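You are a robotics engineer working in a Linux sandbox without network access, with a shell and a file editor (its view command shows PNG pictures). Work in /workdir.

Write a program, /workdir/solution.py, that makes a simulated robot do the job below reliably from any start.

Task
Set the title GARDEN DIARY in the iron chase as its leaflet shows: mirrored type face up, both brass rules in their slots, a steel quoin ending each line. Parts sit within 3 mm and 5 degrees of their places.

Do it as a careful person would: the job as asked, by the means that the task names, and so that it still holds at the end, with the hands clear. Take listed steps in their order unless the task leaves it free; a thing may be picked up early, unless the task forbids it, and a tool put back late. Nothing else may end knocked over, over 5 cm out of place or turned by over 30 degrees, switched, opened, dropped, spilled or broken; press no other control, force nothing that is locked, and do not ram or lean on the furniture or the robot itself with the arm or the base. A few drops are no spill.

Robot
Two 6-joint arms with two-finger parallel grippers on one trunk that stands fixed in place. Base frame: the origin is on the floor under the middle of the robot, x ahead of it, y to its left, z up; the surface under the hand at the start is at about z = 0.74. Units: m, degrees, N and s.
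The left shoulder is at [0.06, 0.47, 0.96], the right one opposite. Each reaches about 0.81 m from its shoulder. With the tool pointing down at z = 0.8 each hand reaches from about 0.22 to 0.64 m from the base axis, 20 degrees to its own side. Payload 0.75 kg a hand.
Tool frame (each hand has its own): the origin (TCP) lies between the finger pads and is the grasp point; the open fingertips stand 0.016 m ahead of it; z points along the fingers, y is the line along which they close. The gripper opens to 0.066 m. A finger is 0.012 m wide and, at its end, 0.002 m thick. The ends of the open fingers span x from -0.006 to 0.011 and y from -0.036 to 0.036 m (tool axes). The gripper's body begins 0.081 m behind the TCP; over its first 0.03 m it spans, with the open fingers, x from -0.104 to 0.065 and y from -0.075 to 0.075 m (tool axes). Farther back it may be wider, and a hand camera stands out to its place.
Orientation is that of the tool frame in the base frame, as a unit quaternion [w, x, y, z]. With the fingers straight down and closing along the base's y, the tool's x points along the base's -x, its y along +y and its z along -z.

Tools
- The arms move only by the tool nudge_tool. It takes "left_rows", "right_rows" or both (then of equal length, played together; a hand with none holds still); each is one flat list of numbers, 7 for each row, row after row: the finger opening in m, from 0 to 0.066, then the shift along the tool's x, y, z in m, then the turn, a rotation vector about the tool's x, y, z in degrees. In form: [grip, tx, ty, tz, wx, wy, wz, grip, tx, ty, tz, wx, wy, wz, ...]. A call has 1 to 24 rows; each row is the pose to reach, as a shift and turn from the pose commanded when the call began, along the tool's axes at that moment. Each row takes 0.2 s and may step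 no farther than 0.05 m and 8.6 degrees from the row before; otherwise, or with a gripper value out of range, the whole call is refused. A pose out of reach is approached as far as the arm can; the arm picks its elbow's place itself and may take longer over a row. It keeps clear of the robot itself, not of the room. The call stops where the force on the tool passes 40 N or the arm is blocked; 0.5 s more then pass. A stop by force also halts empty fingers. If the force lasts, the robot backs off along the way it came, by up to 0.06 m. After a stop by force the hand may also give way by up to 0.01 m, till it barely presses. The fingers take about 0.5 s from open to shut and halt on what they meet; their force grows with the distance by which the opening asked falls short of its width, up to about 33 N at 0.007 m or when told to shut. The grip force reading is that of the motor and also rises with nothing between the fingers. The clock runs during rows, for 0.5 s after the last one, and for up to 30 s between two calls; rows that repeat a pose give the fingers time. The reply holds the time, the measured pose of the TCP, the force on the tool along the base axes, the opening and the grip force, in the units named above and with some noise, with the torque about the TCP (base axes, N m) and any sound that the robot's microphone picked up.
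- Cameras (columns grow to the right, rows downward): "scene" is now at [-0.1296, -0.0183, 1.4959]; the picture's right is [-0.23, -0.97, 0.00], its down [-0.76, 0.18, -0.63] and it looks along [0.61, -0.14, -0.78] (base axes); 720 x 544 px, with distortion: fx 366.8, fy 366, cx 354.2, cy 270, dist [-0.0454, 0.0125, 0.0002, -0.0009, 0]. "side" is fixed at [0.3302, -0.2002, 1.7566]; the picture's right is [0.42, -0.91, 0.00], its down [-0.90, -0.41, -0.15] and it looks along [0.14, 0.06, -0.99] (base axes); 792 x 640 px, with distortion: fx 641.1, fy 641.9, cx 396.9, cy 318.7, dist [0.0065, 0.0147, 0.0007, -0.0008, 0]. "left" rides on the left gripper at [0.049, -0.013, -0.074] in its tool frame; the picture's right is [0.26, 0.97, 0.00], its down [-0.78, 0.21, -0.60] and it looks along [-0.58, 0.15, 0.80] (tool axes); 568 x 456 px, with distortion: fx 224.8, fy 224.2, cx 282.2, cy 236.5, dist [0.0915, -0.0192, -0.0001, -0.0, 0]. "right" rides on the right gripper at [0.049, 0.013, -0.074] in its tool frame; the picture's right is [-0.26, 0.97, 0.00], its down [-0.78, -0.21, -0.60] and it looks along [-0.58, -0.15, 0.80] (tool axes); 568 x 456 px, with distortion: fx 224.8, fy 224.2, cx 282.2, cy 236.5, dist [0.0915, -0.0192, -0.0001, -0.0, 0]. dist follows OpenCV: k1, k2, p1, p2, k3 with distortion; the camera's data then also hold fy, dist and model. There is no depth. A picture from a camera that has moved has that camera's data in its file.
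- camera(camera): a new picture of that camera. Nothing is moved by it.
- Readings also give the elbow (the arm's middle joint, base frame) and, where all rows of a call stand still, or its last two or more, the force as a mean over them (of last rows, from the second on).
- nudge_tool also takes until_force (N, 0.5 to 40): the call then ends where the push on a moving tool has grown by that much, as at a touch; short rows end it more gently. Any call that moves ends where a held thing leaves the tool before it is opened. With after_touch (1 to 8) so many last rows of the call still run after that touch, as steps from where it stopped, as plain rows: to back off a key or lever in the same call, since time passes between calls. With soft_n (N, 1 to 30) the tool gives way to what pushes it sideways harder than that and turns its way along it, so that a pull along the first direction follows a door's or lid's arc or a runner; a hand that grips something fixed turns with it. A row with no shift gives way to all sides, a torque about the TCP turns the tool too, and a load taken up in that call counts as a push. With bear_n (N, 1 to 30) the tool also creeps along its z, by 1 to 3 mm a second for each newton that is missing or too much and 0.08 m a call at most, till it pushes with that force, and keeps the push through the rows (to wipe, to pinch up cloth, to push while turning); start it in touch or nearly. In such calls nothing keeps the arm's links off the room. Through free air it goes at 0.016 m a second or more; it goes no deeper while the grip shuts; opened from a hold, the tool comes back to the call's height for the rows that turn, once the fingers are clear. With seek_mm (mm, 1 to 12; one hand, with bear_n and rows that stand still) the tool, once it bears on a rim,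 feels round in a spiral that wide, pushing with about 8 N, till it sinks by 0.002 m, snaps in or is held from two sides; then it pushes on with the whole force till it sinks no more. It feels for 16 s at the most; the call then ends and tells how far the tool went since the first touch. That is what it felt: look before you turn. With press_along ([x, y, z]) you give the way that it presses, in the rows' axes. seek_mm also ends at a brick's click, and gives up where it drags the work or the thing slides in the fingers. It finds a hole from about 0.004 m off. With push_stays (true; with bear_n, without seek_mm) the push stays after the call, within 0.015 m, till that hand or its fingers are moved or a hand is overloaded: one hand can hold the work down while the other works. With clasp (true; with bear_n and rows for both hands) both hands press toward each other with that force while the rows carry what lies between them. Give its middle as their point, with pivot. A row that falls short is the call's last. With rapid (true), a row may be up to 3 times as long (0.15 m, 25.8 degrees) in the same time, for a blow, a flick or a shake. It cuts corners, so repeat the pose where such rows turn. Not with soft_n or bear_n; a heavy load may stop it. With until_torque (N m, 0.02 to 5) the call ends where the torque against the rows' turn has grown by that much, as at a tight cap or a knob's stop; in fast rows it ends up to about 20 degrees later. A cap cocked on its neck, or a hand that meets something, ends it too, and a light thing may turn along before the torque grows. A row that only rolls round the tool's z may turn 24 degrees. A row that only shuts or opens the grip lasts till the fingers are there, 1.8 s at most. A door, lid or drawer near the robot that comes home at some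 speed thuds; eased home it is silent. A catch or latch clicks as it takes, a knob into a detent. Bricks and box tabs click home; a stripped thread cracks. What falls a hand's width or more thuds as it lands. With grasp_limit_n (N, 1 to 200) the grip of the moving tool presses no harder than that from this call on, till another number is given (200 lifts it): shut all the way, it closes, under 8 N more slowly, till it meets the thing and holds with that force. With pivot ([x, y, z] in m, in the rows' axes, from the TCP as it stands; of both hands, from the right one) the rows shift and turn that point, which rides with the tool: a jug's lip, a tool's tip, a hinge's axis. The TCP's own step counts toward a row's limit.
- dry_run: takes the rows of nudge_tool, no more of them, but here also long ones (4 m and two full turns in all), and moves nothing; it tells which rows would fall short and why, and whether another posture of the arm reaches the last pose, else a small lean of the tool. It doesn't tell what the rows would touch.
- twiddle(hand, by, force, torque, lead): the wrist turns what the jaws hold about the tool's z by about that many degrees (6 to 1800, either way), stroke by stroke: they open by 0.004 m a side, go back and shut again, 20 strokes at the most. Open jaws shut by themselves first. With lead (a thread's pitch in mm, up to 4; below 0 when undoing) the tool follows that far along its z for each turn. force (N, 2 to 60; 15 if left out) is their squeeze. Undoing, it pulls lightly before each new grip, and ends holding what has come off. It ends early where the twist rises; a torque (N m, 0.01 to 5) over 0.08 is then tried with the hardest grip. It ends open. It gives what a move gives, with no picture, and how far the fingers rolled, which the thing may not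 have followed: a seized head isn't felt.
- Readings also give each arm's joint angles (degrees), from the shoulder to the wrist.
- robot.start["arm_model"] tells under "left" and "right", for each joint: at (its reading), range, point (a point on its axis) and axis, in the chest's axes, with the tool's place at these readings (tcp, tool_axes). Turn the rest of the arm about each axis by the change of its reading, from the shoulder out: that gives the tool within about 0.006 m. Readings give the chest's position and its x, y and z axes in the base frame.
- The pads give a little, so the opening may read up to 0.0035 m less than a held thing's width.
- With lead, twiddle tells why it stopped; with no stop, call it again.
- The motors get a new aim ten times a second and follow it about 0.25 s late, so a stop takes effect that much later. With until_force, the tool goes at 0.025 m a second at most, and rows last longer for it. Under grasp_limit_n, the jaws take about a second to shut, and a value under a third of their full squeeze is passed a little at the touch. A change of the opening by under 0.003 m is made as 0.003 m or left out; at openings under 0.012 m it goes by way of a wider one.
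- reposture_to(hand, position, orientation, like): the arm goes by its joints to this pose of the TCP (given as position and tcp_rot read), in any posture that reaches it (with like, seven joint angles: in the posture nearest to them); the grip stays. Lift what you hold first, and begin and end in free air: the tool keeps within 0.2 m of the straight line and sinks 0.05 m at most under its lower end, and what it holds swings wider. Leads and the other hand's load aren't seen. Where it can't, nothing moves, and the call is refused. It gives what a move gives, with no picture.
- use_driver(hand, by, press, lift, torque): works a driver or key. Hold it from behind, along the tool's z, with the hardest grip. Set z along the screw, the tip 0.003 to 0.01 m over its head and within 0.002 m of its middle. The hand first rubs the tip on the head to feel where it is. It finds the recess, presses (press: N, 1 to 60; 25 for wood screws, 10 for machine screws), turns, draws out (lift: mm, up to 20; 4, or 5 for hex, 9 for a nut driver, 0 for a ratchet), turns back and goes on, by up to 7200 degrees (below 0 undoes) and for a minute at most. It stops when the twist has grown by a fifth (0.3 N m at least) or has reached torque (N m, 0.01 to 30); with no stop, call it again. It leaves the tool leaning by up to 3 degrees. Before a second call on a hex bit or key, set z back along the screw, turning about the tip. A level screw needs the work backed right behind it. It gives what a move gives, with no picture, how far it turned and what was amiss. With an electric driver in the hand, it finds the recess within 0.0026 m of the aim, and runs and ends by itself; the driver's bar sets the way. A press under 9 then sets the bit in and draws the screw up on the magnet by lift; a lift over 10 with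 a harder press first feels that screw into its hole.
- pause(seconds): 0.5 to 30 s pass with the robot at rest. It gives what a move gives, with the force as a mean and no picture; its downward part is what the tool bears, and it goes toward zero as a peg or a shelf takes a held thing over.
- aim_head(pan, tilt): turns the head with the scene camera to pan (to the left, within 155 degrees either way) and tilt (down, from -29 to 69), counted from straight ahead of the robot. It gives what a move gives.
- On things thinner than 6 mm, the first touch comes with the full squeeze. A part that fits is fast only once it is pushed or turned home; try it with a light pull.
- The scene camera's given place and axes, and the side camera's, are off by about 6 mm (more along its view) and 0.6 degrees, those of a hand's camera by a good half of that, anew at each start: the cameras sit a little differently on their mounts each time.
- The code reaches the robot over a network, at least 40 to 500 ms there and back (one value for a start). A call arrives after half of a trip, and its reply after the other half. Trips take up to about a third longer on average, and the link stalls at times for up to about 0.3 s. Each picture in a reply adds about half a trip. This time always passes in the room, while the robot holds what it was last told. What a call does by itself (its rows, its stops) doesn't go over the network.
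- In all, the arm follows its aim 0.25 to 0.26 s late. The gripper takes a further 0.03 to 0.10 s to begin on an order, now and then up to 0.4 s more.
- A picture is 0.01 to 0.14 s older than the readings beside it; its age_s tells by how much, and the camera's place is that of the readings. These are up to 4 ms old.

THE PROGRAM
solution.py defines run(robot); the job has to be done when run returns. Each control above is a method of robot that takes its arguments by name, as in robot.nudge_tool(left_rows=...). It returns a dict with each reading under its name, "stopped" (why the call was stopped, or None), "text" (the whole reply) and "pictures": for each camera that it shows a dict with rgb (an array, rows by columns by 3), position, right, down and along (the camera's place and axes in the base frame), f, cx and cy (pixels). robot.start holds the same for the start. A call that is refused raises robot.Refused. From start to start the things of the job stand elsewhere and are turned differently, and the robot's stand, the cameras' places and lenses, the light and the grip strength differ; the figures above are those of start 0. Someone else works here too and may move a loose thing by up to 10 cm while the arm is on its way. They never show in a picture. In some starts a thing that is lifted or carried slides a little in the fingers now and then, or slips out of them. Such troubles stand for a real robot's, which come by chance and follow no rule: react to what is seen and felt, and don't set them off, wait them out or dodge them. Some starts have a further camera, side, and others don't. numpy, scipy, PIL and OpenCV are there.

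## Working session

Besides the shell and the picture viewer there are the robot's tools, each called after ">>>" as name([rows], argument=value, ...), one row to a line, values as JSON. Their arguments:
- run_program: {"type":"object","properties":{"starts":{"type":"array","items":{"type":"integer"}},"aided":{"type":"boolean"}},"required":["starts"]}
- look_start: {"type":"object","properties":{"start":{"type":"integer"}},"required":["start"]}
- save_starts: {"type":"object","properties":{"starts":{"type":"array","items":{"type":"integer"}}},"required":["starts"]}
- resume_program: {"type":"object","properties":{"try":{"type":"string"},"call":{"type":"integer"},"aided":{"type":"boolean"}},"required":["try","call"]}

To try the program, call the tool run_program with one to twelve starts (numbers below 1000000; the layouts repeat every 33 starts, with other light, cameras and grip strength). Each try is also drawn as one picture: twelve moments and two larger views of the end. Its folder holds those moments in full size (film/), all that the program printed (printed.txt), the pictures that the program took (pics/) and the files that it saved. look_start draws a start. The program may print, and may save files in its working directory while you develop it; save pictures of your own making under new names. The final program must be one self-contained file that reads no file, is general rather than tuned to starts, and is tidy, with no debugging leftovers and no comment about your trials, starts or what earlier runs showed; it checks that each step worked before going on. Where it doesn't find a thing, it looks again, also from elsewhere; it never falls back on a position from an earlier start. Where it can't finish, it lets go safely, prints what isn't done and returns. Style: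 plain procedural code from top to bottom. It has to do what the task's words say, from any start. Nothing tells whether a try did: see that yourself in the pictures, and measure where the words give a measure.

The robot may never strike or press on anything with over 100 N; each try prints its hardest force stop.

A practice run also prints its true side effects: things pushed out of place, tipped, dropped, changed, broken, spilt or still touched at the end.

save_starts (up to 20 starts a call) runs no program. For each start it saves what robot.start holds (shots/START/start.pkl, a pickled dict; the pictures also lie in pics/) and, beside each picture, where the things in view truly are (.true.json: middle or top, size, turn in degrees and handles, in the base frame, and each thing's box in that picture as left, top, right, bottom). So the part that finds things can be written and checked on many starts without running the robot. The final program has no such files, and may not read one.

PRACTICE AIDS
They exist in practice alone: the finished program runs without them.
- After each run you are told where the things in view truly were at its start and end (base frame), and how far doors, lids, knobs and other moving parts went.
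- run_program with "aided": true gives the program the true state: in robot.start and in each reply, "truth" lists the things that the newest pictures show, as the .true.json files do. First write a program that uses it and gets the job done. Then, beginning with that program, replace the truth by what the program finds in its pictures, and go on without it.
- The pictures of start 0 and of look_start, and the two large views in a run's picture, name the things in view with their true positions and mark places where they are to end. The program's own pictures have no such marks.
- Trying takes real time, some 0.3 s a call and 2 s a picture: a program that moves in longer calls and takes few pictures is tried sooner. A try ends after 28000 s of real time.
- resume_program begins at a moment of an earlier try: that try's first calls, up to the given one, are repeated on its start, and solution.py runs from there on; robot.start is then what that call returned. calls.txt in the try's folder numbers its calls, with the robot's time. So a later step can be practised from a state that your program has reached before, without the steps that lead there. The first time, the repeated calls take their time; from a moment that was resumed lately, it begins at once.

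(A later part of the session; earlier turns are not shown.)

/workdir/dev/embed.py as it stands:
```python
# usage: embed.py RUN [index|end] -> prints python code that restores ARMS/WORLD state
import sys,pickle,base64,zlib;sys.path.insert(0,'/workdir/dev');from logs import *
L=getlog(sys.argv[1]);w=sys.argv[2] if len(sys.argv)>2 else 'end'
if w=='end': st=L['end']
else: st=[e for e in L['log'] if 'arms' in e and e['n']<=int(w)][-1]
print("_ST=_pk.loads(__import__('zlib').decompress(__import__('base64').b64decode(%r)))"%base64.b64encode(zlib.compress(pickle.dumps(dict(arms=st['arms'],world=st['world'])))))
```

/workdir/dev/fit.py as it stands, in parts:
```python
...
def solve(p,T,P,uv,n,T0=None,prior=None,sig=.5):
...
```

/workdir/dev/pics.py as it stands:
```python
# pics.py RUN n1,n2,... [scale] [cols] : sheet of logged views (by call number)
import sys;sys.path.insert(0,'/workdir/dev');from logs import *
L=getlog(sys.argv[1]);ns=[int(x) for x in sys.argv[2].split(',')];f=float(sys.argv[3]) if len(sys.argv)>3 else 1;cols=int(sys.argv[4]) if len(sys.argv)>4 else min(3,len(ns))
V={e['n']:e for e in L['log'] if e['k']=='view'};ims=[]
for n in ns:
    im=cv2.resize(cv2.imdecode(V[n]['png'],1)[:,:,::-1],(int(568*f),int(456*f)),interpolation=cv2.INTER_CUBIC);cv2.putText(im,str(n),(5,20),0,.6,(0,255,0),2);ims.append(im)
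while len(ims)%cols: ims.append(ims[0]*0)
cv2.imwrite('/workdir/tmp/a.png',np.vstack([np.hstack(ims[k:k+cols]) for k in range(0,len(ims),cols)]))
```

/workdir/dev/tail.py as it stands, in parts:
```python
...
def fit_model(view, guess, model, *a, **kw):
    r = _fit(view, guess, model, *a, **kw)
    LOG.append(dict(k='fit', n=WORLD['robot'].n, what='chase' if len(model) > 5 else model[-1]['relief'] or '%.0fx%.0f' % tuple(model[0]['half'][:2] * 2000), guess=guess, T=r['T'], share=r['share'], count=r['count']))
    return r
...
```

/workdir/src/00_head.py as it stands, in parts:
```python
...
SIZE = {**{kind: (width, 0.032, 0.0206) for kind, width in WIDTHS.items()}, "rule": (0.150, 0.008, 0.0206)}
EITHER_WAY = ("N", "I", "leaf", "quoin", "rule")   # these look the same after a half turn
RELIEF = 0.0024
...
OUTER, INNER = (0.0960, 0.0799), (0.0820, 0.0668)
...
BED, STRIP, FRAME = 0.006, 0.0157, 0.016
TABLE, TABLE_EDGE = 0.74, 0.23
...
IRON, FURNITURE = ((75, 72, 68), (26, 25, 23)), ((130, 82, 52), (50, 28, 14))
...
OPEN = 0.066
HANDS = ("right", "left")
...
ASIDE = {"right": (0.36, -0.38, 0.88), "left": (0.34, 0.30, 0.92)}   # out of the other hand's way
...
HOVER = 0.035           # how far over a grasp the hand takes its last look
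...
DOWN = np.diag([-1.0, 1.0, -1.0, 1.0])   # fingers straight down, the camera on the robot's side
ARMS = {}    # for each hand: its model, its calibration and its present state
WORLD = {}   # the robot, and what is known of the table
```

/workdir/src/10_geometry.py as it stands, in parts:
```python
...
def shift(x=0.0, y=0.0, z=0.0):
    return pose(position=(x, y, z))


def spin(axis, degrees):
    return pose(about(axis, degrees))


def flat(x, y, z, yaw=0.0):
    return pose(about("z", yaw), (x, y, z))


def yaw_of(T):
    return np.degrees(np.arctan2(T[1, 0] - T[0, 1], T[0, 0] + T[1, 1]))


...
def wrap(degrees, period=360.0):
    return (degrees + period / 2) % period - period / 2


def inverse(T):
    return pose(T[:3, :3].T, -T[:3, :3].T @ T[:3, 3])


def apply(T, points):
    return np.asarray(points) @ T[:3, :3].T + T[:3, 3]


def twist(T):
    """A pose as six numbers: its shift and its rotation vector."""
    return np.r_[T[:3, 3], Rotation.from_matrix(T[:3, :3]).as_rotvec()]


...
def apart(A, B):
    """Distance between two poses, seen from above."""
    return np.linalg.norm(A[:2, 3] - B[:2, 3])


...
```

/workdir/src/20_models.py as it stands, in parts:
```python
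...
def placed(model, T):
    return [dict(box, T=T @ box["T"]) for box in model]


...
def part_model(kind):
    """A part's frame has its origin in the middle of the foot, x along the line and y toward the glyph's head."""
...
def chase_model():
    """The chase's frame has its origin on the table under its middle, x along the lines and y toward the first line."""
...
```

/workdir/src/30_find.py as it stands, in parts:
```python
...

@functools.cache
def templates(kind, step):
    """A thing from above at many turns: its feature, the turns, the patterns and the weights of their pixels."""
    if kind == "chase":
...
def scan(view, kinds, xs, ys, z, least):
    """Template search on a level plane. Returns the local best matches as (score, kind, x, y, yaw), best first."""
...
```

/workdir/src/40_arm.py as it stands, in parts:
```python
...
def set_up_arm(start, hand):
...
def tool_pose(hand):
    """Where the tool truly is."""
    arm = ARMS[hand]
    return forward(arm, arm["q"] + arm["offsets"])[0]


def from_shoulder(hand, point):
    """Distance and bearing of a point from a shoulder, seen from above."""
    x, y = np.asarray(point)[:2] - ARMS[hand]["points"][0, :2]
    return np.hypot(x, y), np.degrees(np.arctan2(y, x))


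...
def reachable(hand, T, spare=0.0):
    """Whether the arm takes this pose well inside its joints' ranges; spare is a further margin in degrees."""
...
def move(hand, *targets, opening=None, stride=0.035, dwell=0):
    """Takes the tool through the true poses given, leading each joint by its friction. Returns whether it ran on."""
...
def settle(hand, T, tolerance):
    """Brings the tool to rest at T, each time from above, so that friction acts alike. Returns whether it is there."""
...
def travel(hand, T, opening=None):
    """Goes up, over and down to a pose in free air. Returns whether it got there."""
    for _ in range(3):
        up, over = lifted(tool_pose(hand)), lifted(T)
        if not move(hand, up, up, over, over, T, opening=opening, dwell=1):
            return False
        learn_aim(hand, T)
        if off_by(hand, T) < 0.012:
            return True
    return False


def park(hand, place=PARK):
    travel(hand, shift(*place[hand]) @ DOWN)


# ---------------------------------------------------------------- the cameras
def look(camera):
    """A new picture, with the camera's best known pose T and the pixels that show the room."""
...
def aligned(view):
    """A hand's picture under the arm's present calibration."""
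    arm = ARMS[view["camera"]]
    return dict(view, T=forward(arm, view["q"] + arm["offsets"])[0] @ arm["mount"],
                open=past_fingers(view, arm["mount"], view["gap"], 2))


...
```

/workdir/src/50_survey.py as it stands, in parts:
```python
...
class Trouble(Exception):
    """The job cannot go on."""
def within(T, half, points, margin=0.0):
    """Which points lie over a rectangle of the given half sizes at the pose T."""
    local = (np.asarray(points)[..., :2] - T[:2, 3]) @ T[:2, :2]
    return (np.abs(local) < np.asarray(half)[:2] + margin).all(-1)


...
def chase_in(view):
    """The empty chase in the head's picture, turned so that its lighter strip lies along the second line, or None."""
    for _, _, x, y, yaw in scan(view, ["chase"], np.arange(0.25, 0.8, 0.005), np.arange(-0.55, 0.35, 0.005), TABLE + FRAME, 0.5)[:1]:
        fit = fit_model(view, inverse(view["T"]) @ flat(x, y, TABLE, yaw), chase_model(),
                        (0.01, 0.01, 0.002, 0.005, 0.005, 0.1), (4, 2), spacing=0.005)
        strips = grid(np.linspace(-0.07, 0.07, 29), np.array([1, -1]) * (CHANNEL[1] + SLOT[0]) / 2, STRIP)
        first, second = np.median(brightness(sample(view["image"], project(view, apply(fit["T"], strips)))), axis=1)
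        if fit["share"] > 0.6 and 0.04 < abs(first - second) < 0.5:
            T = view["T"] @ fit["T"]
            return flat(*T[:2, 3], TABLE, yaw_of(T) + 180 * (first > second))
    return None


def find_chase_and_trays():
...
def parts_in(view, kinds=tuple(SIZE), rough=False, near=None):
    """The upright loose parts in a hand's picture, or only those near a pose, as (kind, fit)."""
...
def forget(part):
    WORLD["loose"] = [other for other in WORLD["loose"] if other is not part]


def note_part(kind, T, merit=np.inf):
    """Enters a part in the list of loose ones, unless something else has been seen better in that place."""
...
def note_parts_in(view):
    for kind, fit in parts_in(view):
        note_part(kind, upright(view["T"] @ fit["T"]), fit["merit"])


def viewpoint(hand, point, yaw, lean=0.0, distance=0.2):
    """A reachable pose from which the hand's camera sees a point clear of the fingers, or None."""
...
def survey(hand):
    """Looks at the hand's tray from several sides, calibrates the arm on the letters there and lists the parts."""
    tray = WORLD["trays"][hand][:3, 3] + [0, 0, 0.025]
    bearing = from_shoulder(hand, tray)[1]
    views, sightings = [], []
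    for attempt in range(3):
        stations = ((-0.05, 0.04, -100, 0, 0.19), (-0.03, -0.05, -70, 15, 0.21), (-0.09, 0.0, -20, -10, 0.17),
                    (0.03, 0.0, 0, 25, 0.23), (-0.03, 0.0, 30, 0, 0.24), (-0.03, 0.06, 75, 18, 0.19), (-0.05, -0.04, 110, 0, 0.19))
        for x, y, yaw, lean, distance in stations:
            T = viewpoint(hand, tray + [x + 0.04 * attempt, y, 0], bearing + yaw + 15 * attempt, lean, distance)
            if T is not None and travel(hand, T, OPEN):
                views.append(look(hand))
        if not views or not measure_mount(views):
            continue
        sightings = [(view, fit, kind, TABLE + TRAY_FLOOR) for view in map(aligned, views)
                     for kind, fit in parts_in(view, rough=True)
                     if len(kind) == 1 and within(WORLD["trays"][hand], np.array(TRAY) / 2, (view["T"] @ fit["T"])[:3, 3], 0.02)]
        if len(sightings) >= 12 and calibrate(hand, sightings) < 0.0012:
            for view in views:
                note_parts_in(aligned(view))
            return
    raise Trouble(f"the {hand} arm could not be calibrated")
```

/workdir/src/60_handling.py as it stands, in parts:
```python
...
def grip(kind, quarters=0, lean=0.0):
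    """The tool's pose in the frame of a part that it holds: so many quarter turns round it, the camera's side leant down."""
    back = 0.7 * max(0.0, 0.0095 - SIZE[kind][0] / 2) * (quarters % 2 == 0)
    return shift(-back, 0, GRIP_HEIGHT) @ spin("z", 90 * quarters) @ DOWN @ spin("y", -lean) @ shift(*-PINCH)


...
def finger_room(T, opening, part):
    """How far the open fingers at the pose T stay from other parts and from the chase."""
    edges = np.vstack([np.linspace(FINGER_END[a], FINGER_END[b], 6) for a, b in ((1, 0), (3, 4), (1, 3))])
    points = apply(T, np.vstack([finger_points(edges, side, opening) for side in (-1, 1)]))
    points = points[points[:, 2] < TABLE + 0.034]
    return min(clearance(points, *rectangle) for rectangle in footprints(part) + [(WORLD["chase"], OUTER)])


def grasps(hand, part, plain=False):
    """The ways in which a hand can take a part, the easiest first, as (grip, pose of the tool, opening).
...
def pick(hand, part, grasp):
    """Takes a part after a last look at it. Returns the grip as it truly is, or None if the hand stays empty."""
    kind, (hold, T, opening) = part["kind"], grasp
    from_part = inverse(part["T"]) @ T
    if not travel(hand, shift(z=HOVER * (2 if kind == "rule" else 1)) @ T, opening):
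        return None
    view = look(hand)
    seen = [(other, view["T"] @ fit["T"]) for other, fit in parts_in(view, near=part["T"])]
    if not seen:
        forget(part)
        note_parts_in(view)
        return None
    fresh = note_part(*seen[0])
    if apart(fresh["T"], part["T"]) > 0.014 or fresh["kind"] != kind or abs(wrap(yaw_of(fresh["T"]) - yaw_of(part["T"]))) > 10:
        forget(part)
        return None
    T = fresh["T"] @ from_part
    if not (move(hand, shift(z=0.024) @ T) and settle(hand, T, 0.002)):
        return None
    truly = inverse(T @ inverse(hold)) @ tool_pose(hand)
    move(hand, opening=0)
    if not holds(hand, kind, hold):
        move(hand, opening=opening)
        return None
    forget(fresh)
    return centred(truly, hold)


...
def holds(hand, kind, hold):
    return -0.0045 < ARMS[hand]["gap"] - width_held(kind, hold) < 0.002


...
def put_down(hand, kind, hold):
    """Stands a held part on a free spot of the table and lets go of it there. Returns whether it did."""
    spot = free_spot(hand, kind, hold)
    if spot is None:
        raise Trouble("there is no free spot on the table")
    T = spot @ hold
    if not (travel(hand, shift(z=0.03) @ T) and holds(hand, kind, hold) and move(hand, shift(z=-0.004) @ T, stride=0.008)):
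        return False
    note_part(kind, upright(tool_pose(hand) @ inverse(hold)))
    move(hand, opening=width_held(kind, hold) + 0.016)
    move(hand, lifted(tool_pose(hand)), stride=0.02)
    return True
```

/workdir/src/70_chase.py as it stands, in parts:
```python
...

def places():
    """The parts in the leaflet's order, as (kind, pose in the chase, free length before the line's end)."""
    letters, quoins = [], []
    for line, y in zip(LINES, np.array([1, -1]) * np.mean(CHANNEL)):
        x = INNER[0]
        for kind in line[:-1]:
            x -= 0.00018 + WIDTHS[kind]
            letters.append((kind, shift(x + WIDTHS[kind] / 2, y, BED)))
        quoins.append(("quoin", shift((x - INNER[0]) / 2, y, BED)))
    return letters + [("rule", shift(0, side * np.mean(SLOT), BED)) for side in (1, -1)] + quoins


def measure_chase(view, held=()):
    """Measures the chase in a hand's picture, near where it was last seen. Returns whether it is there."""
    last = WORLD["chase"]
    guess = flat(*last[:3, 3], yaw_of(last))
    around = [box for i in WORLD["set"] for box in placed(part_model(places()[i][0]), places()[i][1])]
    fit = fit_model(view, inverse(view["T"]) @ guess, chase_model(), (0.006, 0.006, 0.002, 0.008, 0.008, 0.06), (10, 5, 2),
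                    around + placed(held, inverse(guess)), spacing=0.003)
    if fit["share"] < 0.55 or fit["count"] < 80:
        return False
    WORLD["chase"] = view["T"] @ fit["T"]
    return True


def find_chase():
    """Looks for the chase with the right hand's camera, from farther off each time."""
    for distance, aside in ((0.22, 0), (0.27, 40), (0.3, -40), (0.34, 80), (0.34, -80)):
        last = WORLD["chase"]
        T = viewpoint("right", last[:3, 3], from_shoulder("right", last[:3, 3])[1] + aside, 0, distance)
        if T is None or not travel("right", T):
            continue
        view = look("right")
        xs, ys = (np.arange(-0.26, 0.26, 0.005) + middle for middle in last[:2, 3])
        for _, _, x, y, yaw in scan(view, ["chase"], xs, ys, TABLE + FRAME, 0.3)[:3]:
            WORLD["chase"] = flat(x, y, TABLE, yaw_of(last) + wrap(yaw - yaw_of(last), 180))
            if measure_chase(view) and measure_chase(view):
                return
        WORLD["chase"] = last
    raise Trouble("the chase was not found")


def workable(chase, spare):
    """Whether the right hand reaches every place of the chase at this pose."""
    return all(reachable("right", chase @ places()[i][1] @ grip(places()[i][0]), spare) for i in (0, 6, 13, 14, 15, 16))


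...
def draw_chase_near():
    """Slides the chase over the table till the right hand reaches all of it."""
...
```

View /workdir/tmp/a.png

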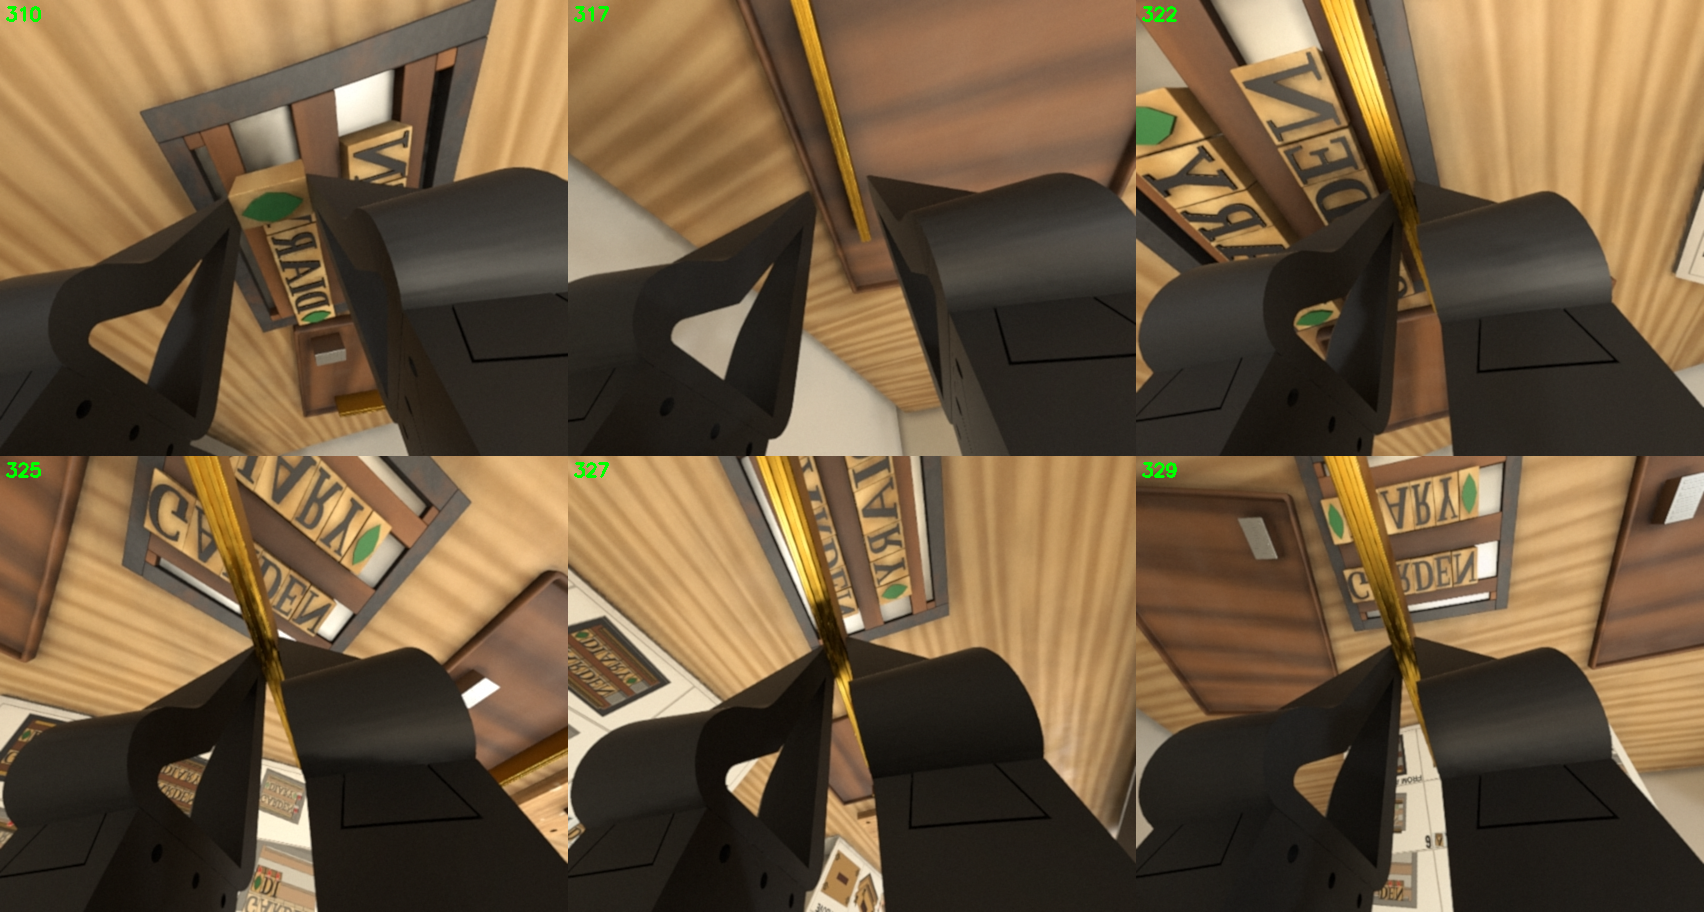

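```bash
cd /workdir && cp -r src tmp/src_ctx1 && python - <<'P'
import re
def sub(f,a,b,n=1):
    s=open(f).read(); assert s.count(a)>=1,(f,a); open(f,'w').write(s.replace(a,b) if n==0 else s.replace(a,b,n))

# ---- arms: the other hand makes way by itself
sub('src/40_arm.py','''    """Goes up, over and down to a pose in free air. Returns whether it got there."""
    for _ in range(3):''','''    """Goes up, over and down to a pose in free air, once the other hand is aside. Returns whether it got there."""
    if WORLD["working"] not in (hand, None):
        park(WORLD["working"], ASIDE)
    WORLD["working"] = hand
    for _ in range(3):''')
sub('src/40_arm.py','''    travel(hand, shift(*place[hand]) @ DOWN)
''','''    travel(hand, shift(*place[hand]) @ DOWN)
    WORLD["working"] = None
''')

# ---- survey
sub('src/50_survey.py','''TABLE + FRAME, 0.5)[:1]:''','''TABLE + FRAME, 0.4)[:3]:''')
sub('src/50_survey.py','''    """Looks at the hand's tray from several sides, calibrates the arm on the letters there and lists the parts."""''',
'''    """Looks at the hand's tray from several sides and calibrates the arm on the letters there. Returns the pictures."""''')
sub('src/50_survey.py','''            for view in views:
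                note_parts_in(aligned(view))
            return
    raise Trouble(f"the {hand} arm could not be calibrated")
''','''            return views
    raise Trouble(f"the {hand} arm could not be calibrated")


def match_arms(left_views):
    """Corrects the shoulders' zeros, which one arm cannot tell alone, so that both arms see a letter in one place."""
    known = [(kind, (view["T"] @ fit["T"])[:3, 3]) for view in map(aligned, left_views) for kind, fit in parts_in(view, LETTERS)]
    for _, point in sorted(known, key=lambda letter: from_shoulder("right", letter[1])[0])[:12:4]:
        T = viewpoint("right", point + [0, 0, 0.023], from_shoulder("right", point)[1])
        if T is None or not travel("right", T, OPEN):
            continue
        view = look("right")
        seen = [(kind, (view["T"] @ fit["T"])[:3, 3]) for kind, fit in parts_in(view, LETTERS)]
        pairs = [(a, b) for kind, a in known for other, b in seen if kind == other and np.linalg.norm(a - b) < 0.04]
        if pairs:
            left, right = np.median(pairs, axis=0) if len(seen) == 1 else np.mean(pairs, axis=0)
            swings = [np.cross(arm["axes"][0], left - arm["points"][0])[:2] for arm in (ARMS["right"], ARMS["left"])]
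            angles = np.linalg.solve(np.transpose(swings), np.median([a - b for a, b in pairs], axis=0)[:2])
            ARMS["right"]["offsets"][0] += angles[0]
            ARMS["left"]["offsets"][0] -= angles[1]
            return


def known(kind):
    """The loose parts of a kind, the nearest to the right arm first."""
    return sorted((p for p in WORLD["loose"] if p["kind"] == kind), key=lambda p: from_shoulder("right", p["T"][:3, 3])[0])


def search(kind, wanted, near, radius=1.0):
    """Looks over the table, outward from a point, till so many loose parts of a kind are known."""
    spots = [(near[0], near[1], yaw) for yaw in (0, 90, -90)]
    spots += [(x, y, yaw) for yaw in (0, 70) for x in np.arange(0.3, 0.7, 0.12) for y in np.arange(-0.6, 0.4, 0.15)]
    for x, y, yaw in sorted(spots, key=lambda s: np.hypot(s[0] - near[0], s[1] - near[1]) + 0.3 * (s[2] == 70)):
        if len(known(kind)) >= wanted:
            return
        hand = min(HANDS, key=lambda hand: from_shoulder(hand, (x, y))[0])
        T = viewpoint(hand, (x, y, TABLE + 0.023), from_shoulder(hand, (x, y))[1] + yaw)
        if np.hypot(x - near[0], y - near[1]) < radius and T is not None and travel(hand, T, OPEN):
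            note_parts_in(look(hand))
''')
sub('src/50_survey.py','''            left, right = np.median(pairs, axis=0) if len(seen) == 1 else np.mean(pairs, axis=0)
            swings = [np.cross(arm["axes"][0], left - arm["points"][0])[:2] for arm in (ARMS["right"], ARMS["left"])]
''','''            middle = np.mean(pairs, axis=(0, 1))
            swings = [np.cross(ARMS[hand]["axes"][0], middle - ARMS[hand]["points"][0])[:2] for hand in HANDS]
''')
sub('src/50_survey.py','''                     for kind, fit in parts_in(view, rough=True)
                     if len(kind) == 1 and within(''','''                     for kind, fit in parts_in(view, LETTERS, rough=True)
                     if within(''')
sub('src/50_survey.py','''    known = [(kind, (view''','''    letters = [(kind, (view''')
sub('src/50_survey.py','''sorted(known, key''','''sorted(letters, key''')
sub('src/50_survey.py','''for kind, a in known for''','''for kind, a in letters for''')
sub('src/00_head.py','''EITHER_WAY =''','''LETTERS = tuple("GARDENIY")
EITHER_WAY =''')

# ---- handling
sub('src/60_handling.py','''    if not travel(hand, shift(z=HOVER * (2 if kind == "rule" else 1)) @ T, opening):
        return None
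''','''    hover = shift(*0.025 * T[:2, 0], 2 * HOVER) @ T if kind == "rule" else shift(z=HOVER) @ T
    if not travel(hand, hover if reachable(hand, hover) else shift(z=HOVER) @ T, opening):
        return None
''')
sub('src/60_handling.py','''    if not seen:
        forget(part)
        note_parts_in(view)
        return None
    fresh = note_part(*seen[0])
    if apart(fresh["T"], part["T"]) > 0.014 or fresh["kind"] != kind or abs(wrap(yaw_of(fresh["T"]) - yaw_of(part["T"]))) > 10:
        forget(part)
        return None
    T = fresh["T"] @ from_part
    if not (move''','''    fresh = note_part(*seen[0]) if seen else None
    forget(part)
    if fresh is None or fresh["kind"] != kind:
        note_parts_in(view)
        return None
    T = fresh["T"] @ from_part
    if abs(wrap(yaw_of(fresh["T"]) - yaw_of(part["T"]))) > 10 or not reachable(hand, T) or finger_room(T, opening, fresh) < 0.001:
        return None
    if not (move''')
sub('src/60_handling.py','''move(hand, shift(z=-0.004) @ T, stride=0.008)''','''move(hand, shift(z=-0.006) @ T, stride=0.008)''')

# ---- chase
sub('src/70_chase.py','''def places():
    """The parts in the leaflet's order, as (kind, pose in the chase, free length before the line's end)."""''','''@functools.cache
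def places():
    """The parts in the leaflet's order, as (kind, pose in the chase)."""''')
sub('src/70_chase.py','''def measure_chase(view, held=()):''','''def set_parts_model(but=None):
    return [box for index, T in WORLD["set"].items() if index != but for box in placed(part_model(places()[index][0]), T)]


def measure_chase(view, held=()):''')
sub('src/70_chase.py','''    around = [box for i in WORLD["set"] for box in placed(part_model(places()[i][0]), places()[i][1])]
''','')
sub('src/70_chase.py','''around + placed(held, inverse(guess))''','''set_parts_model() + placed(held, inverse(guess))''')
sub('src/70_chase.py','''fit["count"] < 80''','''fit["count"] < 60''')
sub('src/70_chase.py','''def find_chase():
    """Looks for the chase with the right hand's camera, from farther off each time."""''','''def find_chase(held=()):
    """Looks for the chase with the right hand's camera, from farther off each time; held is a model in the tool's frame."""''')
sub('src/70_chase.py','''        for _, _, x, y, yaw in scan(view, ["chase"], xs, ys, TABLE + FRAME, 0.3)[:3]:
            WORLD["chase"] = flat(x, y, TABLE, yaw_of(last) + wrap(yaw - yaw_of(last), 180))
            if measure_chase(view) and measure_chase(view):
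                return
''','''        matches = scan(view, ["chase"], xs, ys, TABLE + FRAME, 0.25)[:5]
        for guess in [last] + [flat(x, y, TABLE, yaw_of(last) + wrap(yaw - yaw_of(last), 180)) for _, _, x, y, yaw in matches]:
            WORLD["chase"] = guess
            if all(measure_chase(view, placed(held, tool_pose("right"))) for _ in range(2)):
                return
''')
P
cat > src/80_setting.py <<'E'
# ---------------------------------------------------------------- setting a part in the chase

def measure_held(view, kind, hold):
    """The grip as the right hand's picture shows it; a part may have slid in the fingers."""
    seen = inverse(hold @ ARMS["right"]["mount"])
    near, far = (fit_model(view, seen, part_model(kind), leeway, reaches, ground=FURNITURE[0], spacing=0.001) for leeway, reaches in (
        ((0.001, 0.0003, 0.001, 0.01, 0.015, 0.005), (5, 3, 2)), ((0.005, 0.0003, 0.005, 0.01, 0.15, 0.005), (16, 10, 5, 2))))
    fit = far if far["share"] > near["share"] + 0.08 else near
    return inverse(ARMS["right"]["mount"] @ fit["T"]) if fit["share"] > 0.45 and fit["count"] > 30 else hold


def room_ahead(index):
    """The free length between a place and the part that stands before it in its line, or the frame."""
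    kind, place = places()[index]
    ends = [T[0, 3] - SIZE[places()[other][0]][0] / 2 for other, T in WORLD["set"].items()
            if abs(T[1, 3] - place[1, 3]) < 0.01 and T[0, 3] > place[0, 3]]
    return min(ends, default=INNER[0]) - place[0, 3] - SIZE[kind][0] / 2


def way_in(index):
    """Poses of a part on its way into its place: tilted, one edge dips in, finds the wall, and the rest follows.

    A step gives that edge's distance from the end and from the wall, its height over the strips (mm), roll and pitch."""
    kind, place = places()[index]
    back = 2.5 + 1000 * max(0.0, -room_ahead(index))
    if kind == "rule":
        steps = ((4, 2.5, 3, 10, 2.5), (4, 2.5, -3.5, 10, 2.5), (4, -3, -4.5, 10, 2.5), (-4, -3, -4.5, 10, 2.5),
                 (-3, -3, -5, 10, 0), (-2, -3, -8, 3, 0), (0, 0, -9, 0, 0), (0, 0, -13, 0, 0))
    else:
        entry = -1.2 if kind == "quoin" else back
        steps = ((back, 1.8, 4, 7, 0), (entry, 1.8, 2.5, 7, 0), (entry, 1.8, -3.5, 7, 0), (entry, -3.5, -5, 7, 0),
                 (entry, -2.5, -7.5, 3, 0), (0, 0, -8, 0, 0), (0, 0, -13, 0, 0))
    seat = WORLD["chase"] @ place
    side = np.sign(apply(inverse(seat), ARMS["right"]["points"][0])[1])
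    corner = np.array(SIZE[kind]) * (0.5, 0.5 * side, 0)
    return [seat @ shift(*corner + (-end / 1000, -side * wall / 1000, STRIP - BED + height / 1000))
            @ spin("x", -side * roll) @ spin("y", pitch) @ shift(*-corner) for end, wall, height, roll, pitch in steps]


def outlook(index, T):
    """From a pose over a place, the one for a picture: over a rule's slot the camera has to see the frame's end."""
    return shift(*-0.03 * WORLD["chase"][:3, 0]) @ T if places()[index][0] == "rule" else T


def insert(index, hold):
    """Sets the part that the right hand holds and lets go of it. Returns whether it went home."""
    kind, place = places()[index]
    for _ in range(5):
        if not (travel("right", outlook(index, shift(z=0.018) @ way_in(index)[0] @ hold)) and holds("right", kind, hold)):
            return False
        view = look("right")
        hold = measure_held(view, kind, hold)
        held = placed(part_model(kind), inverse(hold))
        if not measure_chase(view, placed(held, tool_pose("right"))):
            find_chase(held)
            if not workable(WORLD["chase"], 0):
                return False
            continue
        first, *rest = (T @ hold for T in way_in(index))
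        if not (settle("right", first, 0.0012) and holds("right", kind, hold)):
            continue
        move("right", *rest, stride=0.002, dwell=1)
        reached = inverse(WORLD["chase"] @ place) @ tool_pose("right") @ inverse(hold)
        if reached[2, 3] < 0.002 and holds("right", kind, hold):
            move("right", opening=SIZE[kind][1] + 0.009)
            above = shift(z=0.04) @ WORLD["chase"] @ place @ hold
            move("right", above, outlook(index, above), stride=0.01)
            return True
    return False


def check_seat(view, index):
    """Whether a picture in which the chase is measured shows a part seated in its place. Notes where it stands."""
    kind, place = places()[index]
    stood = WORLD["set"].get(index, place)
    fit = fit_model(view, inverse(view["T"]) @ WORLD["chase"] @ stood, part_model(kind), (0.003, 0.002, 0.002, 0.03, 0.03, 0.05),
                    (6, 3, 2), placed(chase_model() + set_parts_model(index), inverse(stood)), spacing=0.001)
    T = inverse(WORLD["chase"]) @ view["T"] @ fit["T"]
    seated = fit["share"] > 0.5 and fit["count"] > 30 and (np.abs(twist(inverse(place) @ T)) < (0.005, 0.002, 0.003, 0.08, 0.08, 0.08)).all()
    if seated:
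        WORLD["set"][index] = shift(T[0, 3], *place[1:3, 3])
    return seated
E
cat > src/90_run.py <<'E'
# ---------------------------------------------------------------- the job

def unset(kind):
    """How many parts of a kind are still to be set."""
    return sum(other == kind and index not in WORLD["set"] for index, (other, _) in enumerate(places()))


def fetch(kind):
    """Brings a part of this kind into the right hand, in the plain grip. Returns that grip."""
    for _ in range(10):
        search(kind, 1, WORLD["chase"][:3, 3])
        ways = ((hand, plain, part, grasp) for hand, plain in (("right", True), ("right", False), ("left", False))
                for part in known(kind) for grasp in grasps(hand, part, plain) if hand == "left" or part["T"][1, 3] < 0.02)
        hand, plain, part, grasp = next(ways, (None,) * 4)
        if hand is None:
            raise Trouble(f"no {kind} was found within reach")
        hold = pick(hand, part, grasp)
        if hold is not None and plain:
            return hold
        if hold is not None:
            put_down(hand, kind, hold)
        search(kind, unset(kind), part["T"][:3, 3], 0.25)
    raise Trouble(f"no {kind} could be taken")


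def set_part(index):
    kind = places()[index][0]
    for _ in range(5):
        hold = fetch(kind)
        if insert(index, hold):
            view = look("right")
            WORLD["set"][index] = places()[index][1]
            if measure_chase(view) and check_seat(view, index):
                return
            print("DEV seat not confirmed", index)
            return
        if holds("right", kind, hold):
            put_down("right", kind, hold)
            draw_chase_near()
        else:
            raise Trouble(f"{kind} was lost")
    raise Trouble(f"{kind} did not go in")


def prepare():
    for hand in HANDS:
        park(hand)
    find_chase_and_trays()
    left_views, right_views = survey("left"), survey("right")
    match_arms(left_views)
    for view in left_views + right_views:
        note_parts_in(aligned(view))
    draw_chase_near()


def run(robot):
    WORLD.update(robot=robot, working=None, trays={}, loose=[], set={})
    for hand in HANDS:
        set_up_arm(robot.start, hand)
    prepare()
    for index in range(len(places())):
        set_part(index)
    park("right")
E
export OPENBLAS_NUM_THREADS=1
python dev/embed.py 014 315 > tmp/st.txt
cat > tmp/exp15.py <<E
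$(cat tmp/st.txt)
_N0=315
def run(robot):
    ARMS.update(_ST['arms']); WORLD.update(_ST['world']); WORLD.update(robot=robot, working='right', set={i: places()[i][1] for i in range(13)})
    for index in range(13, 17):
        set_part(index)
    park('right')
E
./build.sh dev tmp/exp15.py; sed -n 310,320p runs/014_start9/calls.txt | cut -c1-150
```

```text
310 663.5 s camera
311 665.9 s nudge_tool
312 668.0 s nudge_tool
313 672.0 s nudge_tool
314 673.1 s nudge_tool
315 674.7 s nudge_tool
316 678.6 s nudge_tool
317 678.7 s camera
318 679.9 s nudge_tool
319 682.0 s nudge_tool
320 683.0 s nudge_tool
```

>>> resume_program(try="014_start9", call=315)

```text
start 9: the program ran to its end; ended at 1142 s after 218 calls; force stops 0; side effects: none; picture: runs/015_start9/film.png
truly, at the start (base frame, m): iron chase middle [0.482, -0.147, 0.748], turned -95.0 degrees; letter g type middle [0.477, 0.11, 0.756], turned -97.0 degrees; letter a type middle [0.456, -0.345, 0.756], turned -112.0 degrees; letter r type middle [0.543, 0.054, 0.756], turned -99.0 degrees; letter d type middle [0.506, -0.416, 0.756], turned -101.0 degrees; letter e type middle [0.411, 0.167, 0.756], turned -88.0 degrees; letter n type middle [0.376, -0.378, 0.756], turned -108.0 degrees; leaf ornament middle [0.36, -0.429, 0.756], turned -113.0 degrees; letter d type middle [0.407, 0.059, 0.756], turned -92.0 degrees; letter i type middle [0.521, -0.364, 0.756], turned -102.0 degrees; letter a type middle [0.479, 0.164, 0.756], turned -90.0 degrees; letter r type middle [0.426, -0.449, 0.756], turned -108.0 degrees; letter y type middle [0.409, 0.113, 0.756], turned -92.0 degrees; leaf ornament middle [0.441, -0.397, 0.756], turned -108.0 degrees; brass rule middle [0.432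, -0.503, 0.756], turned -16.0 degrees; steel quoin middle [0.475, 0.056, 0.755], turned -96.0 degrees
truly, at the end (base frame, m): iron chase middle [0.435, -0.176, 0.748], turned -98.0 degrees; letter g type middle [0.453, -0.249, 0.758], turned -98.0 degrees; letter a type middle [0.456, -0.223, 0.758], turned -98.0 degrees; letter r type middle [0.409, -0.164, 0.758], turned -98.0 degrees; letter d type middle [0.462, -0.178, 0.758], turned -98.0 degrees; letter e type middle [0.464, -0.158, 0.758], turned -98.0 degrees; letter n type middle [0.468, -0.135, 0.758], turned -98.0 degrees; leaf ornament middle [0.398, -0.245, 0.758], turned -98.0 degrees; letter d type middle [0.401, -0.225, 0.758], turned -98.0 degrees; letter i type middle [0.403, -0.208, 0.758], turned -98.0 degrees; letter a type middle [0.405, -0.187, 0.758], turned -98.0 degrees; letter r type middle [0.459, -0.199, 0.758], turned -98.0 degrees; letter y type middle [0.412, -0.143, 0.758], turned -97.0 degrees; leaf ornament middle [0.414, -0.123, 0.758], turned -97.0 degrees; brass rule middle [0.497, -0.181, 0.763], turned -98.0 degrees; steel quoin middle [0.475, 0.056, 0.755], turned -96.0 degrees
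Traceback (most recent call last):
  File "solution.py", line 1337, in run
    try: fn(rec)
         ~~^^^^^
  File "solution.py", line 1349, in run
    set_part(index)
    ~~~~~~~~^^^^^^^
  File "solution.py", line 1321, in f
    r = fn(*a, **kw)
  File "solution.py", line 1252, in set_part
    hold = fetch(kind)
  File "solution.py", line 1321, in f
    r = fn(*a, **kw)
  File "solution.py", line 1239, in fetch
    raise Trouble(f"no {kind} was found within reach")
<run_path>.Trouble: no rule was found within reach

calls 533 pics 76 real 246 cpu 24
```

```bash
cd /workdir && export OPENBLAS_NUM_THREADS=1 && python dev/tr.py 015 315 365 mf | cut -c1-130
```

```text
315 > set_part 13
315 > fetch rule
315 > search rule 1
315 < search None
315 > pick right rule(426.6,-506.0,744.0|-17.3 ln0.0)
316   mv r 5 [ 403 -499  827] err [0.5 0.8 1.4] [0.3 0.1 0.2] gap 25.9
317 VIEW right
    fit 150x8 0.96 329 [ 1.4  0.2 -3.   0.7 -0.2  0.8]
318   mv r 1 [ 427 -508  778] err [-1.   0.6 -1. ] [-0.3 -0.2  0. ] gap 25.9
319   mv r 7 [ 427 -508  754] err [ 0.2  0.1 -0.3] [-0.1  0.1  0.1] gap 25.9
319 < settle True
320   mv r 0 [ 427 -507  753] err [0. 0. 0.] [0. 0. 0.] gap 7.3
320 < pick (4.2,0.0,28.5|0.0 ln180.0)
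320 < fetch (4.2,0.0,28.5|0.0 ln180.0)
320 > insert 13 (4.2,0.0,28.5|0.0 ln180.0)
321   mv r 5 [ 497 -153  797] err [-2.2 -0.2 -3.6] [-0.3  0.1  0.2] gap 7.3
322 VIEW right
    fit 150x8 0.56 87 [ 0.  -0.5 -0.2  1.6 -1.   0.1]
    fit 150x8 0.59 92 [ 0.  -0.4  0.7  1.6 -2.6  0.3]
322 < held [ 0.  -0.5 -0.2  1.6 -1.   0.1]
    fit chase 0.72 154 [ 0.7  0.5 -0.4  0.2  0.5 -0. ]
322 < chase True (431.9,-177.6,743.3|-97.9 ln0.5)
323   mv r 7 [ 494 -184  779] err [ 2.2 -5.1 -1.1] [-0.3  0.4 -0.6] gap 7.3
324   mv r 7 [ 494 -184  779] err [-0.8  1.4 -0.7] [-0.1  0.2  0.4] gap 7.3
325   mv r 7 [ 494 -184  779] err [ 2.2 -1.4  0.6] [ 0.1 -0.4 -0.2] gap 7.3
326   mv r 7 [ 494 -184  779] err [-2.1  2.6  0.3] [ 0.  -0.1  0.1] gap 7.3
327   mv r 7 [ 494 -184  779] err [-1.  -0.8  0.2] [0.2 0.1 0.1] gap 7.3
327 < settle True
329   mv r 7 [ 494 -187  759] err [-0.3  1.2  2.3] [0.3 0.3 0.1] gap 7.3
330   mv r 0 [ 496 -185  760] err [0. 0. 0.] [0. 0. 0.] gap 17.1
331   mv r 2 [ 499 -157  803] err [-0.1  0.5  0.9] [-0.3 -0.  -0.1] gap 17.5
331 < insert True
332 VIEW right
    fit chase 0.78 273 [ 0.1  0.8 -0.1  0.7  0.5 -0.1]
332 < chase True (432.6,-177.8,743.2|-98.0 ln0.8)
    fit 150x8 0.86 160 [ 0.  -0.5  2.4 -0.5 -0.2  0.4]
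332 < check_seat True
332 < set_part None
332 > set_part 14
332 > fetch rule
332 > search rule 1
332 < search None
332 > pick left rule(514.0,215.3,744.0|-2.0 ln0.0)
333   mv r 5 [ 356 -380  864] err [ 2.6  0.4 -0.2] [ 0.  -0.5  0.4] gap 17.5
334   mv l 5 [489 216 827] err [1.3 0.4 0.2] [-0.2  0.3 -0.1] gap 25.9
335 VIEW left
    fit 150x8 0.97 330 [ 0.2  0.2 -3.7  0.4 -0.5 -0. ]
336   mv l 1 [514 215 777] err [1.3 0.3 0.6] [-0.1 -0.1  0.2] gap 25.9
337   mv l 7 [514 215 753] err [ 0.7 -0.6  0.2] [-0.3  0.   0.1] gap 25.9
337 < settle True
338   mv l 0 [514 215 753] err [0. 0. 0.] [0. 0. 0.] gap 7.3
338 < pick (4.7,0.0,29.0|0.0 ln180.0)
338 > put_down left rule
339   mv l 5 [275   1 783] err [-2.1 -1.3 -3.8] [ 0.6 -0.3 -0.3] gap 7.3
340   mv l 1 [275   1 747] err [ 1.6 -0.6  1.9] [ 0.1 -0.1 -0.1] gap 7.3
341   mv l 0 [276   0 749] err [0. 0. 0.] [0. 0. 0.] gap 24.5
342   mv l 1 [276   0 808] err [-0.4  0.6  0.4] [ 0.1  0.  -0. ] gap 24.5
342 < put_down True
342 > search rule 1
342 < search None
342 > search rule 1
342 < search None
342 > pick right rule(276.7,-0.6,740.0|-90.1 ln0.0)
343   mv l 5 [336 300 904] err [-1.3 -1.9 -1.2] [-0.3 -0.   0.3] gap 24.5
344   mv r 5 [277  24 823] err [-1.7 -0.7  0.2] [-0.1  0.2  0. ] gap 26.6
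345 VIEW right
    fit 150x8 0.22 75 [ 1.1  0.8  5.8 -0.2  0.4  1.9]
    fit 150x8 0.22 76 [-5.4  2.8 -0.  -0.2  0.   0.1]
    fit leaf 0.00 0 [0. 0. 0. 0. 0. 0.]
345 < pick None
345 > search rule 1
347   mv r 5 [302  22 871] err [ 2.  -0.5 -1.6] [-0.5  0.2  0. ] gap 66.1
348 VIEW right
    fit 150x8 0.71 180 [-1.9 -1.7 -1.3  0.9 -0.1  0.9]
    fit 150x8 0.67 171 [-0.1 -3.1 -1.2  0.9 -0.   0.9]
    fit 22x32 0.21 21 [-2.4  0.2 -1.3 -0.   0.1 -5.7]
    fit leaf 0.07 8 [-2.4 -1.3  0.  -0.  -0.  -4.2]
    fit A 0.12 18 [ 2.4 -1.7 -0.1 -0.  -0.  -1.6]
    fit Y 0.05 10 [ 0.4 -0.6 -0.1  0.   0.   8.5]
    fit R 0.09 20 [ 0.9  0.9 -0.1  0.  -0.   5.5]
    fit leaf 0.13 20 [-0.8  2.3  0.2 -0.  -0.   5.7]
    fit R 0.07 16 [-0.6 -0.8 -0.3  0.1 -0.1  0.3]
    fit leaf 0.18 28 [-1.8 -0.4  0.7 -0.   0.   7.7]
348 < search None
348 > search rule 1
348 < search None
348 > pick left rule(265.6,32.8,740.0|-91.1 ln0.0)
349   mv r 5 [ 356 -380  864] err [-2.6  0.1  0.3] [ 0.5 -0.4  0.1] gap 66.1
350   mv l 5 [266  58 823] err [0.5 2.7 2.6] [ 0.2 -0.1 -0.2] gap 24.5
351 VIEW left
    fit 150x8 0.36 126 [ 0.4 -0.2 -1.  -0.1 -0.   0.7]
    fit 150x8 0.39 134 [-1.4 -0.5 -1.5 -0.  -0.3 -0.4]
    fit leaf 0.00 0 [0. 0. 0. 0. 0. 0.]
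    fit Y 0.05 7 [ 1.  -0.1  0.  -0.   0.   2.7]
    fit I 0.00 0 [0. 0. 0. 0. 0. 0.]
    fit A 0.00 0 [0. 0. 0. 0. 0. 0.]
    fit leaf 0.11 14 [-1.5 -1.   0.4  0.  -0.   4.3]
351 < pick None
351 > search rule 1
352   mv l 5 [287  11 878] err [-0.6  0.8 -1. ] [-0.2  0.2  0.2] gap 66.1
353 VIEW left
    fit 150x8 0.25 85 [-3.3  0.5 -3.4  0.  -0.1  0.4]
    fit 22x32 0.42 32 [  0.5   0.    0.    0.    0.1 -13.4]
    fit leaf 0.09 10 [ 2.1  0.1  0.   0.   0.  -6.3]
    fit 22x32 0.00 0 [0. 0. 0. 0. 0. 0.]
    fit leaf 0.13 20 [ 1.3  1.   0.2  0.1 -0.1  1.3]
    fit leaf 0.12 19 [-0.5  3.8 -0.3  0.  -0.  14. ]
    fit 22x32 0.26 35 [-7.4 -3.2  0.5  0.1 -0.1 -8.2]
    fit Y 0.21 47 [ 5.1  4.1 -0.4  0.1 -0.1  7.5]
    fit leaf 0.16 25 [ -2.1  -7.5  -0.2   0.   -0.1 -15. ]
    fit R 0.18 47 [ 2.8  0.4  0.1 -0.  -0.  -2.2]
    fit 22x32 0.00 0 [0. 0. 0. 0. 0. 0.]
    fit leaf 0.17 27 [ 4.  -2.8 -0.9 -0.   0.1 -7.3]
354   mv l 5 [287  54 878] err [1.5 0.2 0.5] [ 0.1 -0.1 -0. ] gap 66.1
355 VIEW left
    fit 22x32 0.45 33 [ 0.  -0.  -0.1  0.   0.1 -4.5]
    fit leaf 0.20 17 [ 2.8 -5.9  0.  -0.   0.  -5.9]
    fit 150x8 0.13 44 [10.  -3.9  0.1  0.  -0.   1.5]
    fit I 0.00 0 [0. 0. 0. 0. 0. 0.]
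    fit Y 0.00 0 [0. 0. 0. 0. 0. 0.]
    fit A 0.00 0 [0. 0. 0. 0. 0. 0.]
    fit leaf 0.17 27 [-1.9  1.4 -0.8  0.1 -0.1 13.9]
    fit 22x32 0.14 18 [ 2.4 -1.2  0.3 -0.   0.  -1.6]
    fit A 0.19 48 [-1.5 -1.1 -0.2 -0.1 -0.2 11. ]
    fit leaf 0.00 0 [0. 0. 0. 0. 0. 0.]
    fit leaf 0.16 20 [-6.7  3.3  0.2 -0.   0.   0.9]
    fit Y 0.00 0 [0. 0. 0. 0. 0. 0.]
    fit leaf 0.11 13 [-1.5  0.5 -0.   0.  -0.  -7.3]
357   mv l 5 [244  12 878] err [ 0.4  0.9 -0.1] [ 0.1 -0.2 -0.1] gap 66.1
358 VIEW left
    fit 150x8 0.32 87 [-0.5  2.3  0.9 -0.1  0.   0.8]
    fit leaf 0.12 15 [-0.   0.3  0.   0.   0.  -0.9]
    fit A 0.18 37 [-1.3  0.3 -0.1 -0.1 -0.   0.6]
    fit 22x32 0.00 0 [0. 0. 0. 0. 0. 0.]
    fit R 0.13 24 [-0.7  1.5 -0.2  0.  -0.   1.7]
360   mv l 5 [336 300 904] err [-3.  -0.9 -1.5] [-0.3  0.3  0.5] gap 66.1
361   mv r 5 [326  21 871] err [ 3.1  0.9 -2.5] [-0.4 -0.  -0.1] gap 66.1
362 VIEW right
    fit leaf 0.04 3 [-1.7 -6.3  0.2  0.  -0.  -5.7]
    fit A 0.00 0 [0. 0. 0. 0. 0. 0.]
    fit Y 0.24 12 [ -7.   -1.6  -0.1   0.   -0.  -13. ]
    fit N 0.22 18 [ 4.5 -3.   0.1 -0.   0.  19.8]
    fit leaf 0.12 14 [ 0.5 -1.7  0.1  0.   0.1  3.7]
    fit 150x8 0.30 74 [-0.   0.9 -0.1  0.1  0.  -0.7]
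    fit R 0.06 15 [ 1.1  3.2  0.6  0.   0.1 -0.5]
    fit 22x32 0.07 10 [ 0.6 -0.4 -0.5 -0.   0.  -5.4]
    fit leaf 0.18 27 [-1.   1.3  0.4 -0.1 -0.   0.1]
    fit 22x32 0.28 30 [-0.3  2.6  0.2 -0.1 -0.  -0.5]
    fit Y 0.12 26 [ 2.2  1.6 -1.4 -0.3 -0.  -0.7]
363   mv r 5 [ 356 -380  864] err [-1.5 -0.  -0.1] [ 0.5  0.1 -0.2] gap 66.1
364   mv l 5 [325 133 878] err [-0.1 -0.1 -0.2] [ 0.4 -0.  -0.3] gap 66.1
365 VIEW left
    fit 22x32 0.96 69 [-1.2 -1.9 -1.1 -0.2 -0.1  1.2]
    fit leaf 0.12 16 [ 2.5 -5.3  0.2 -0.  -0.  -4.5]
    fit 22x32 0.10 14 [-6.2 -5.3  0.4 -0.1  0.   5.5]
    fit leaf 0.21 34 [-1.4  8.2 -0.5 -0.  -0.   6.4]
    fit 22x32 0.06 9 [-0.1  4.7 -0.1 -0.  -0.  -2.8]
    fit I 0.34 61 [ 0.2 -2.7  0.4 -0.1  0.1 -5.9]
    fit A 0.26 71 [-1.3 -3.5  0.5 -0.1  0.  -6.2]
    fit E 0.24 66 [-0.1  3.1  0.5  0.  -0.  -7. ]
    fit Y 0.28 64 [ 1.2  2.6  0.6  0.   0.  -9.9]
    fit leaf 0.00 0 [0. 0. 0. 0. 0. 0.]
    fit I 0.14 18 [-0.1 -0.3 -0.1 -0.   0.  -0.3]
    fit Y 0.12 16 [ 1.  -4.  -0.1  0.   0.  11.7]
    fit A 0.18 22 [ 0.1 -0.  -0.1 -0.  -0.  -1.7]
    fit leaf 0.08 10 [ 3.  -0.2 -0.   0.   0.  -1.4]
    fit leaf 0.09 12 [-1.7  2.   0.   0.   0.  -2.6]
    fit 22x32 0.15 20 [-12.9  -7.5   0.4  -0.   -0.    0.2]
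    fit E 0.30 86 [-1.4 -1.8 -0.6  0.1 -0.1 -5.2]
    fit R 0.25 67 [-2.9 -3.6 -0.1  0.1 -0.1 -7.6]
```

```bash
cd /workdir && export OPENBLAS_NUM_THREADS=1 && python dev/pics.py 015 322,332,345,348,351,353 1 3
```

```text
(no output)
```

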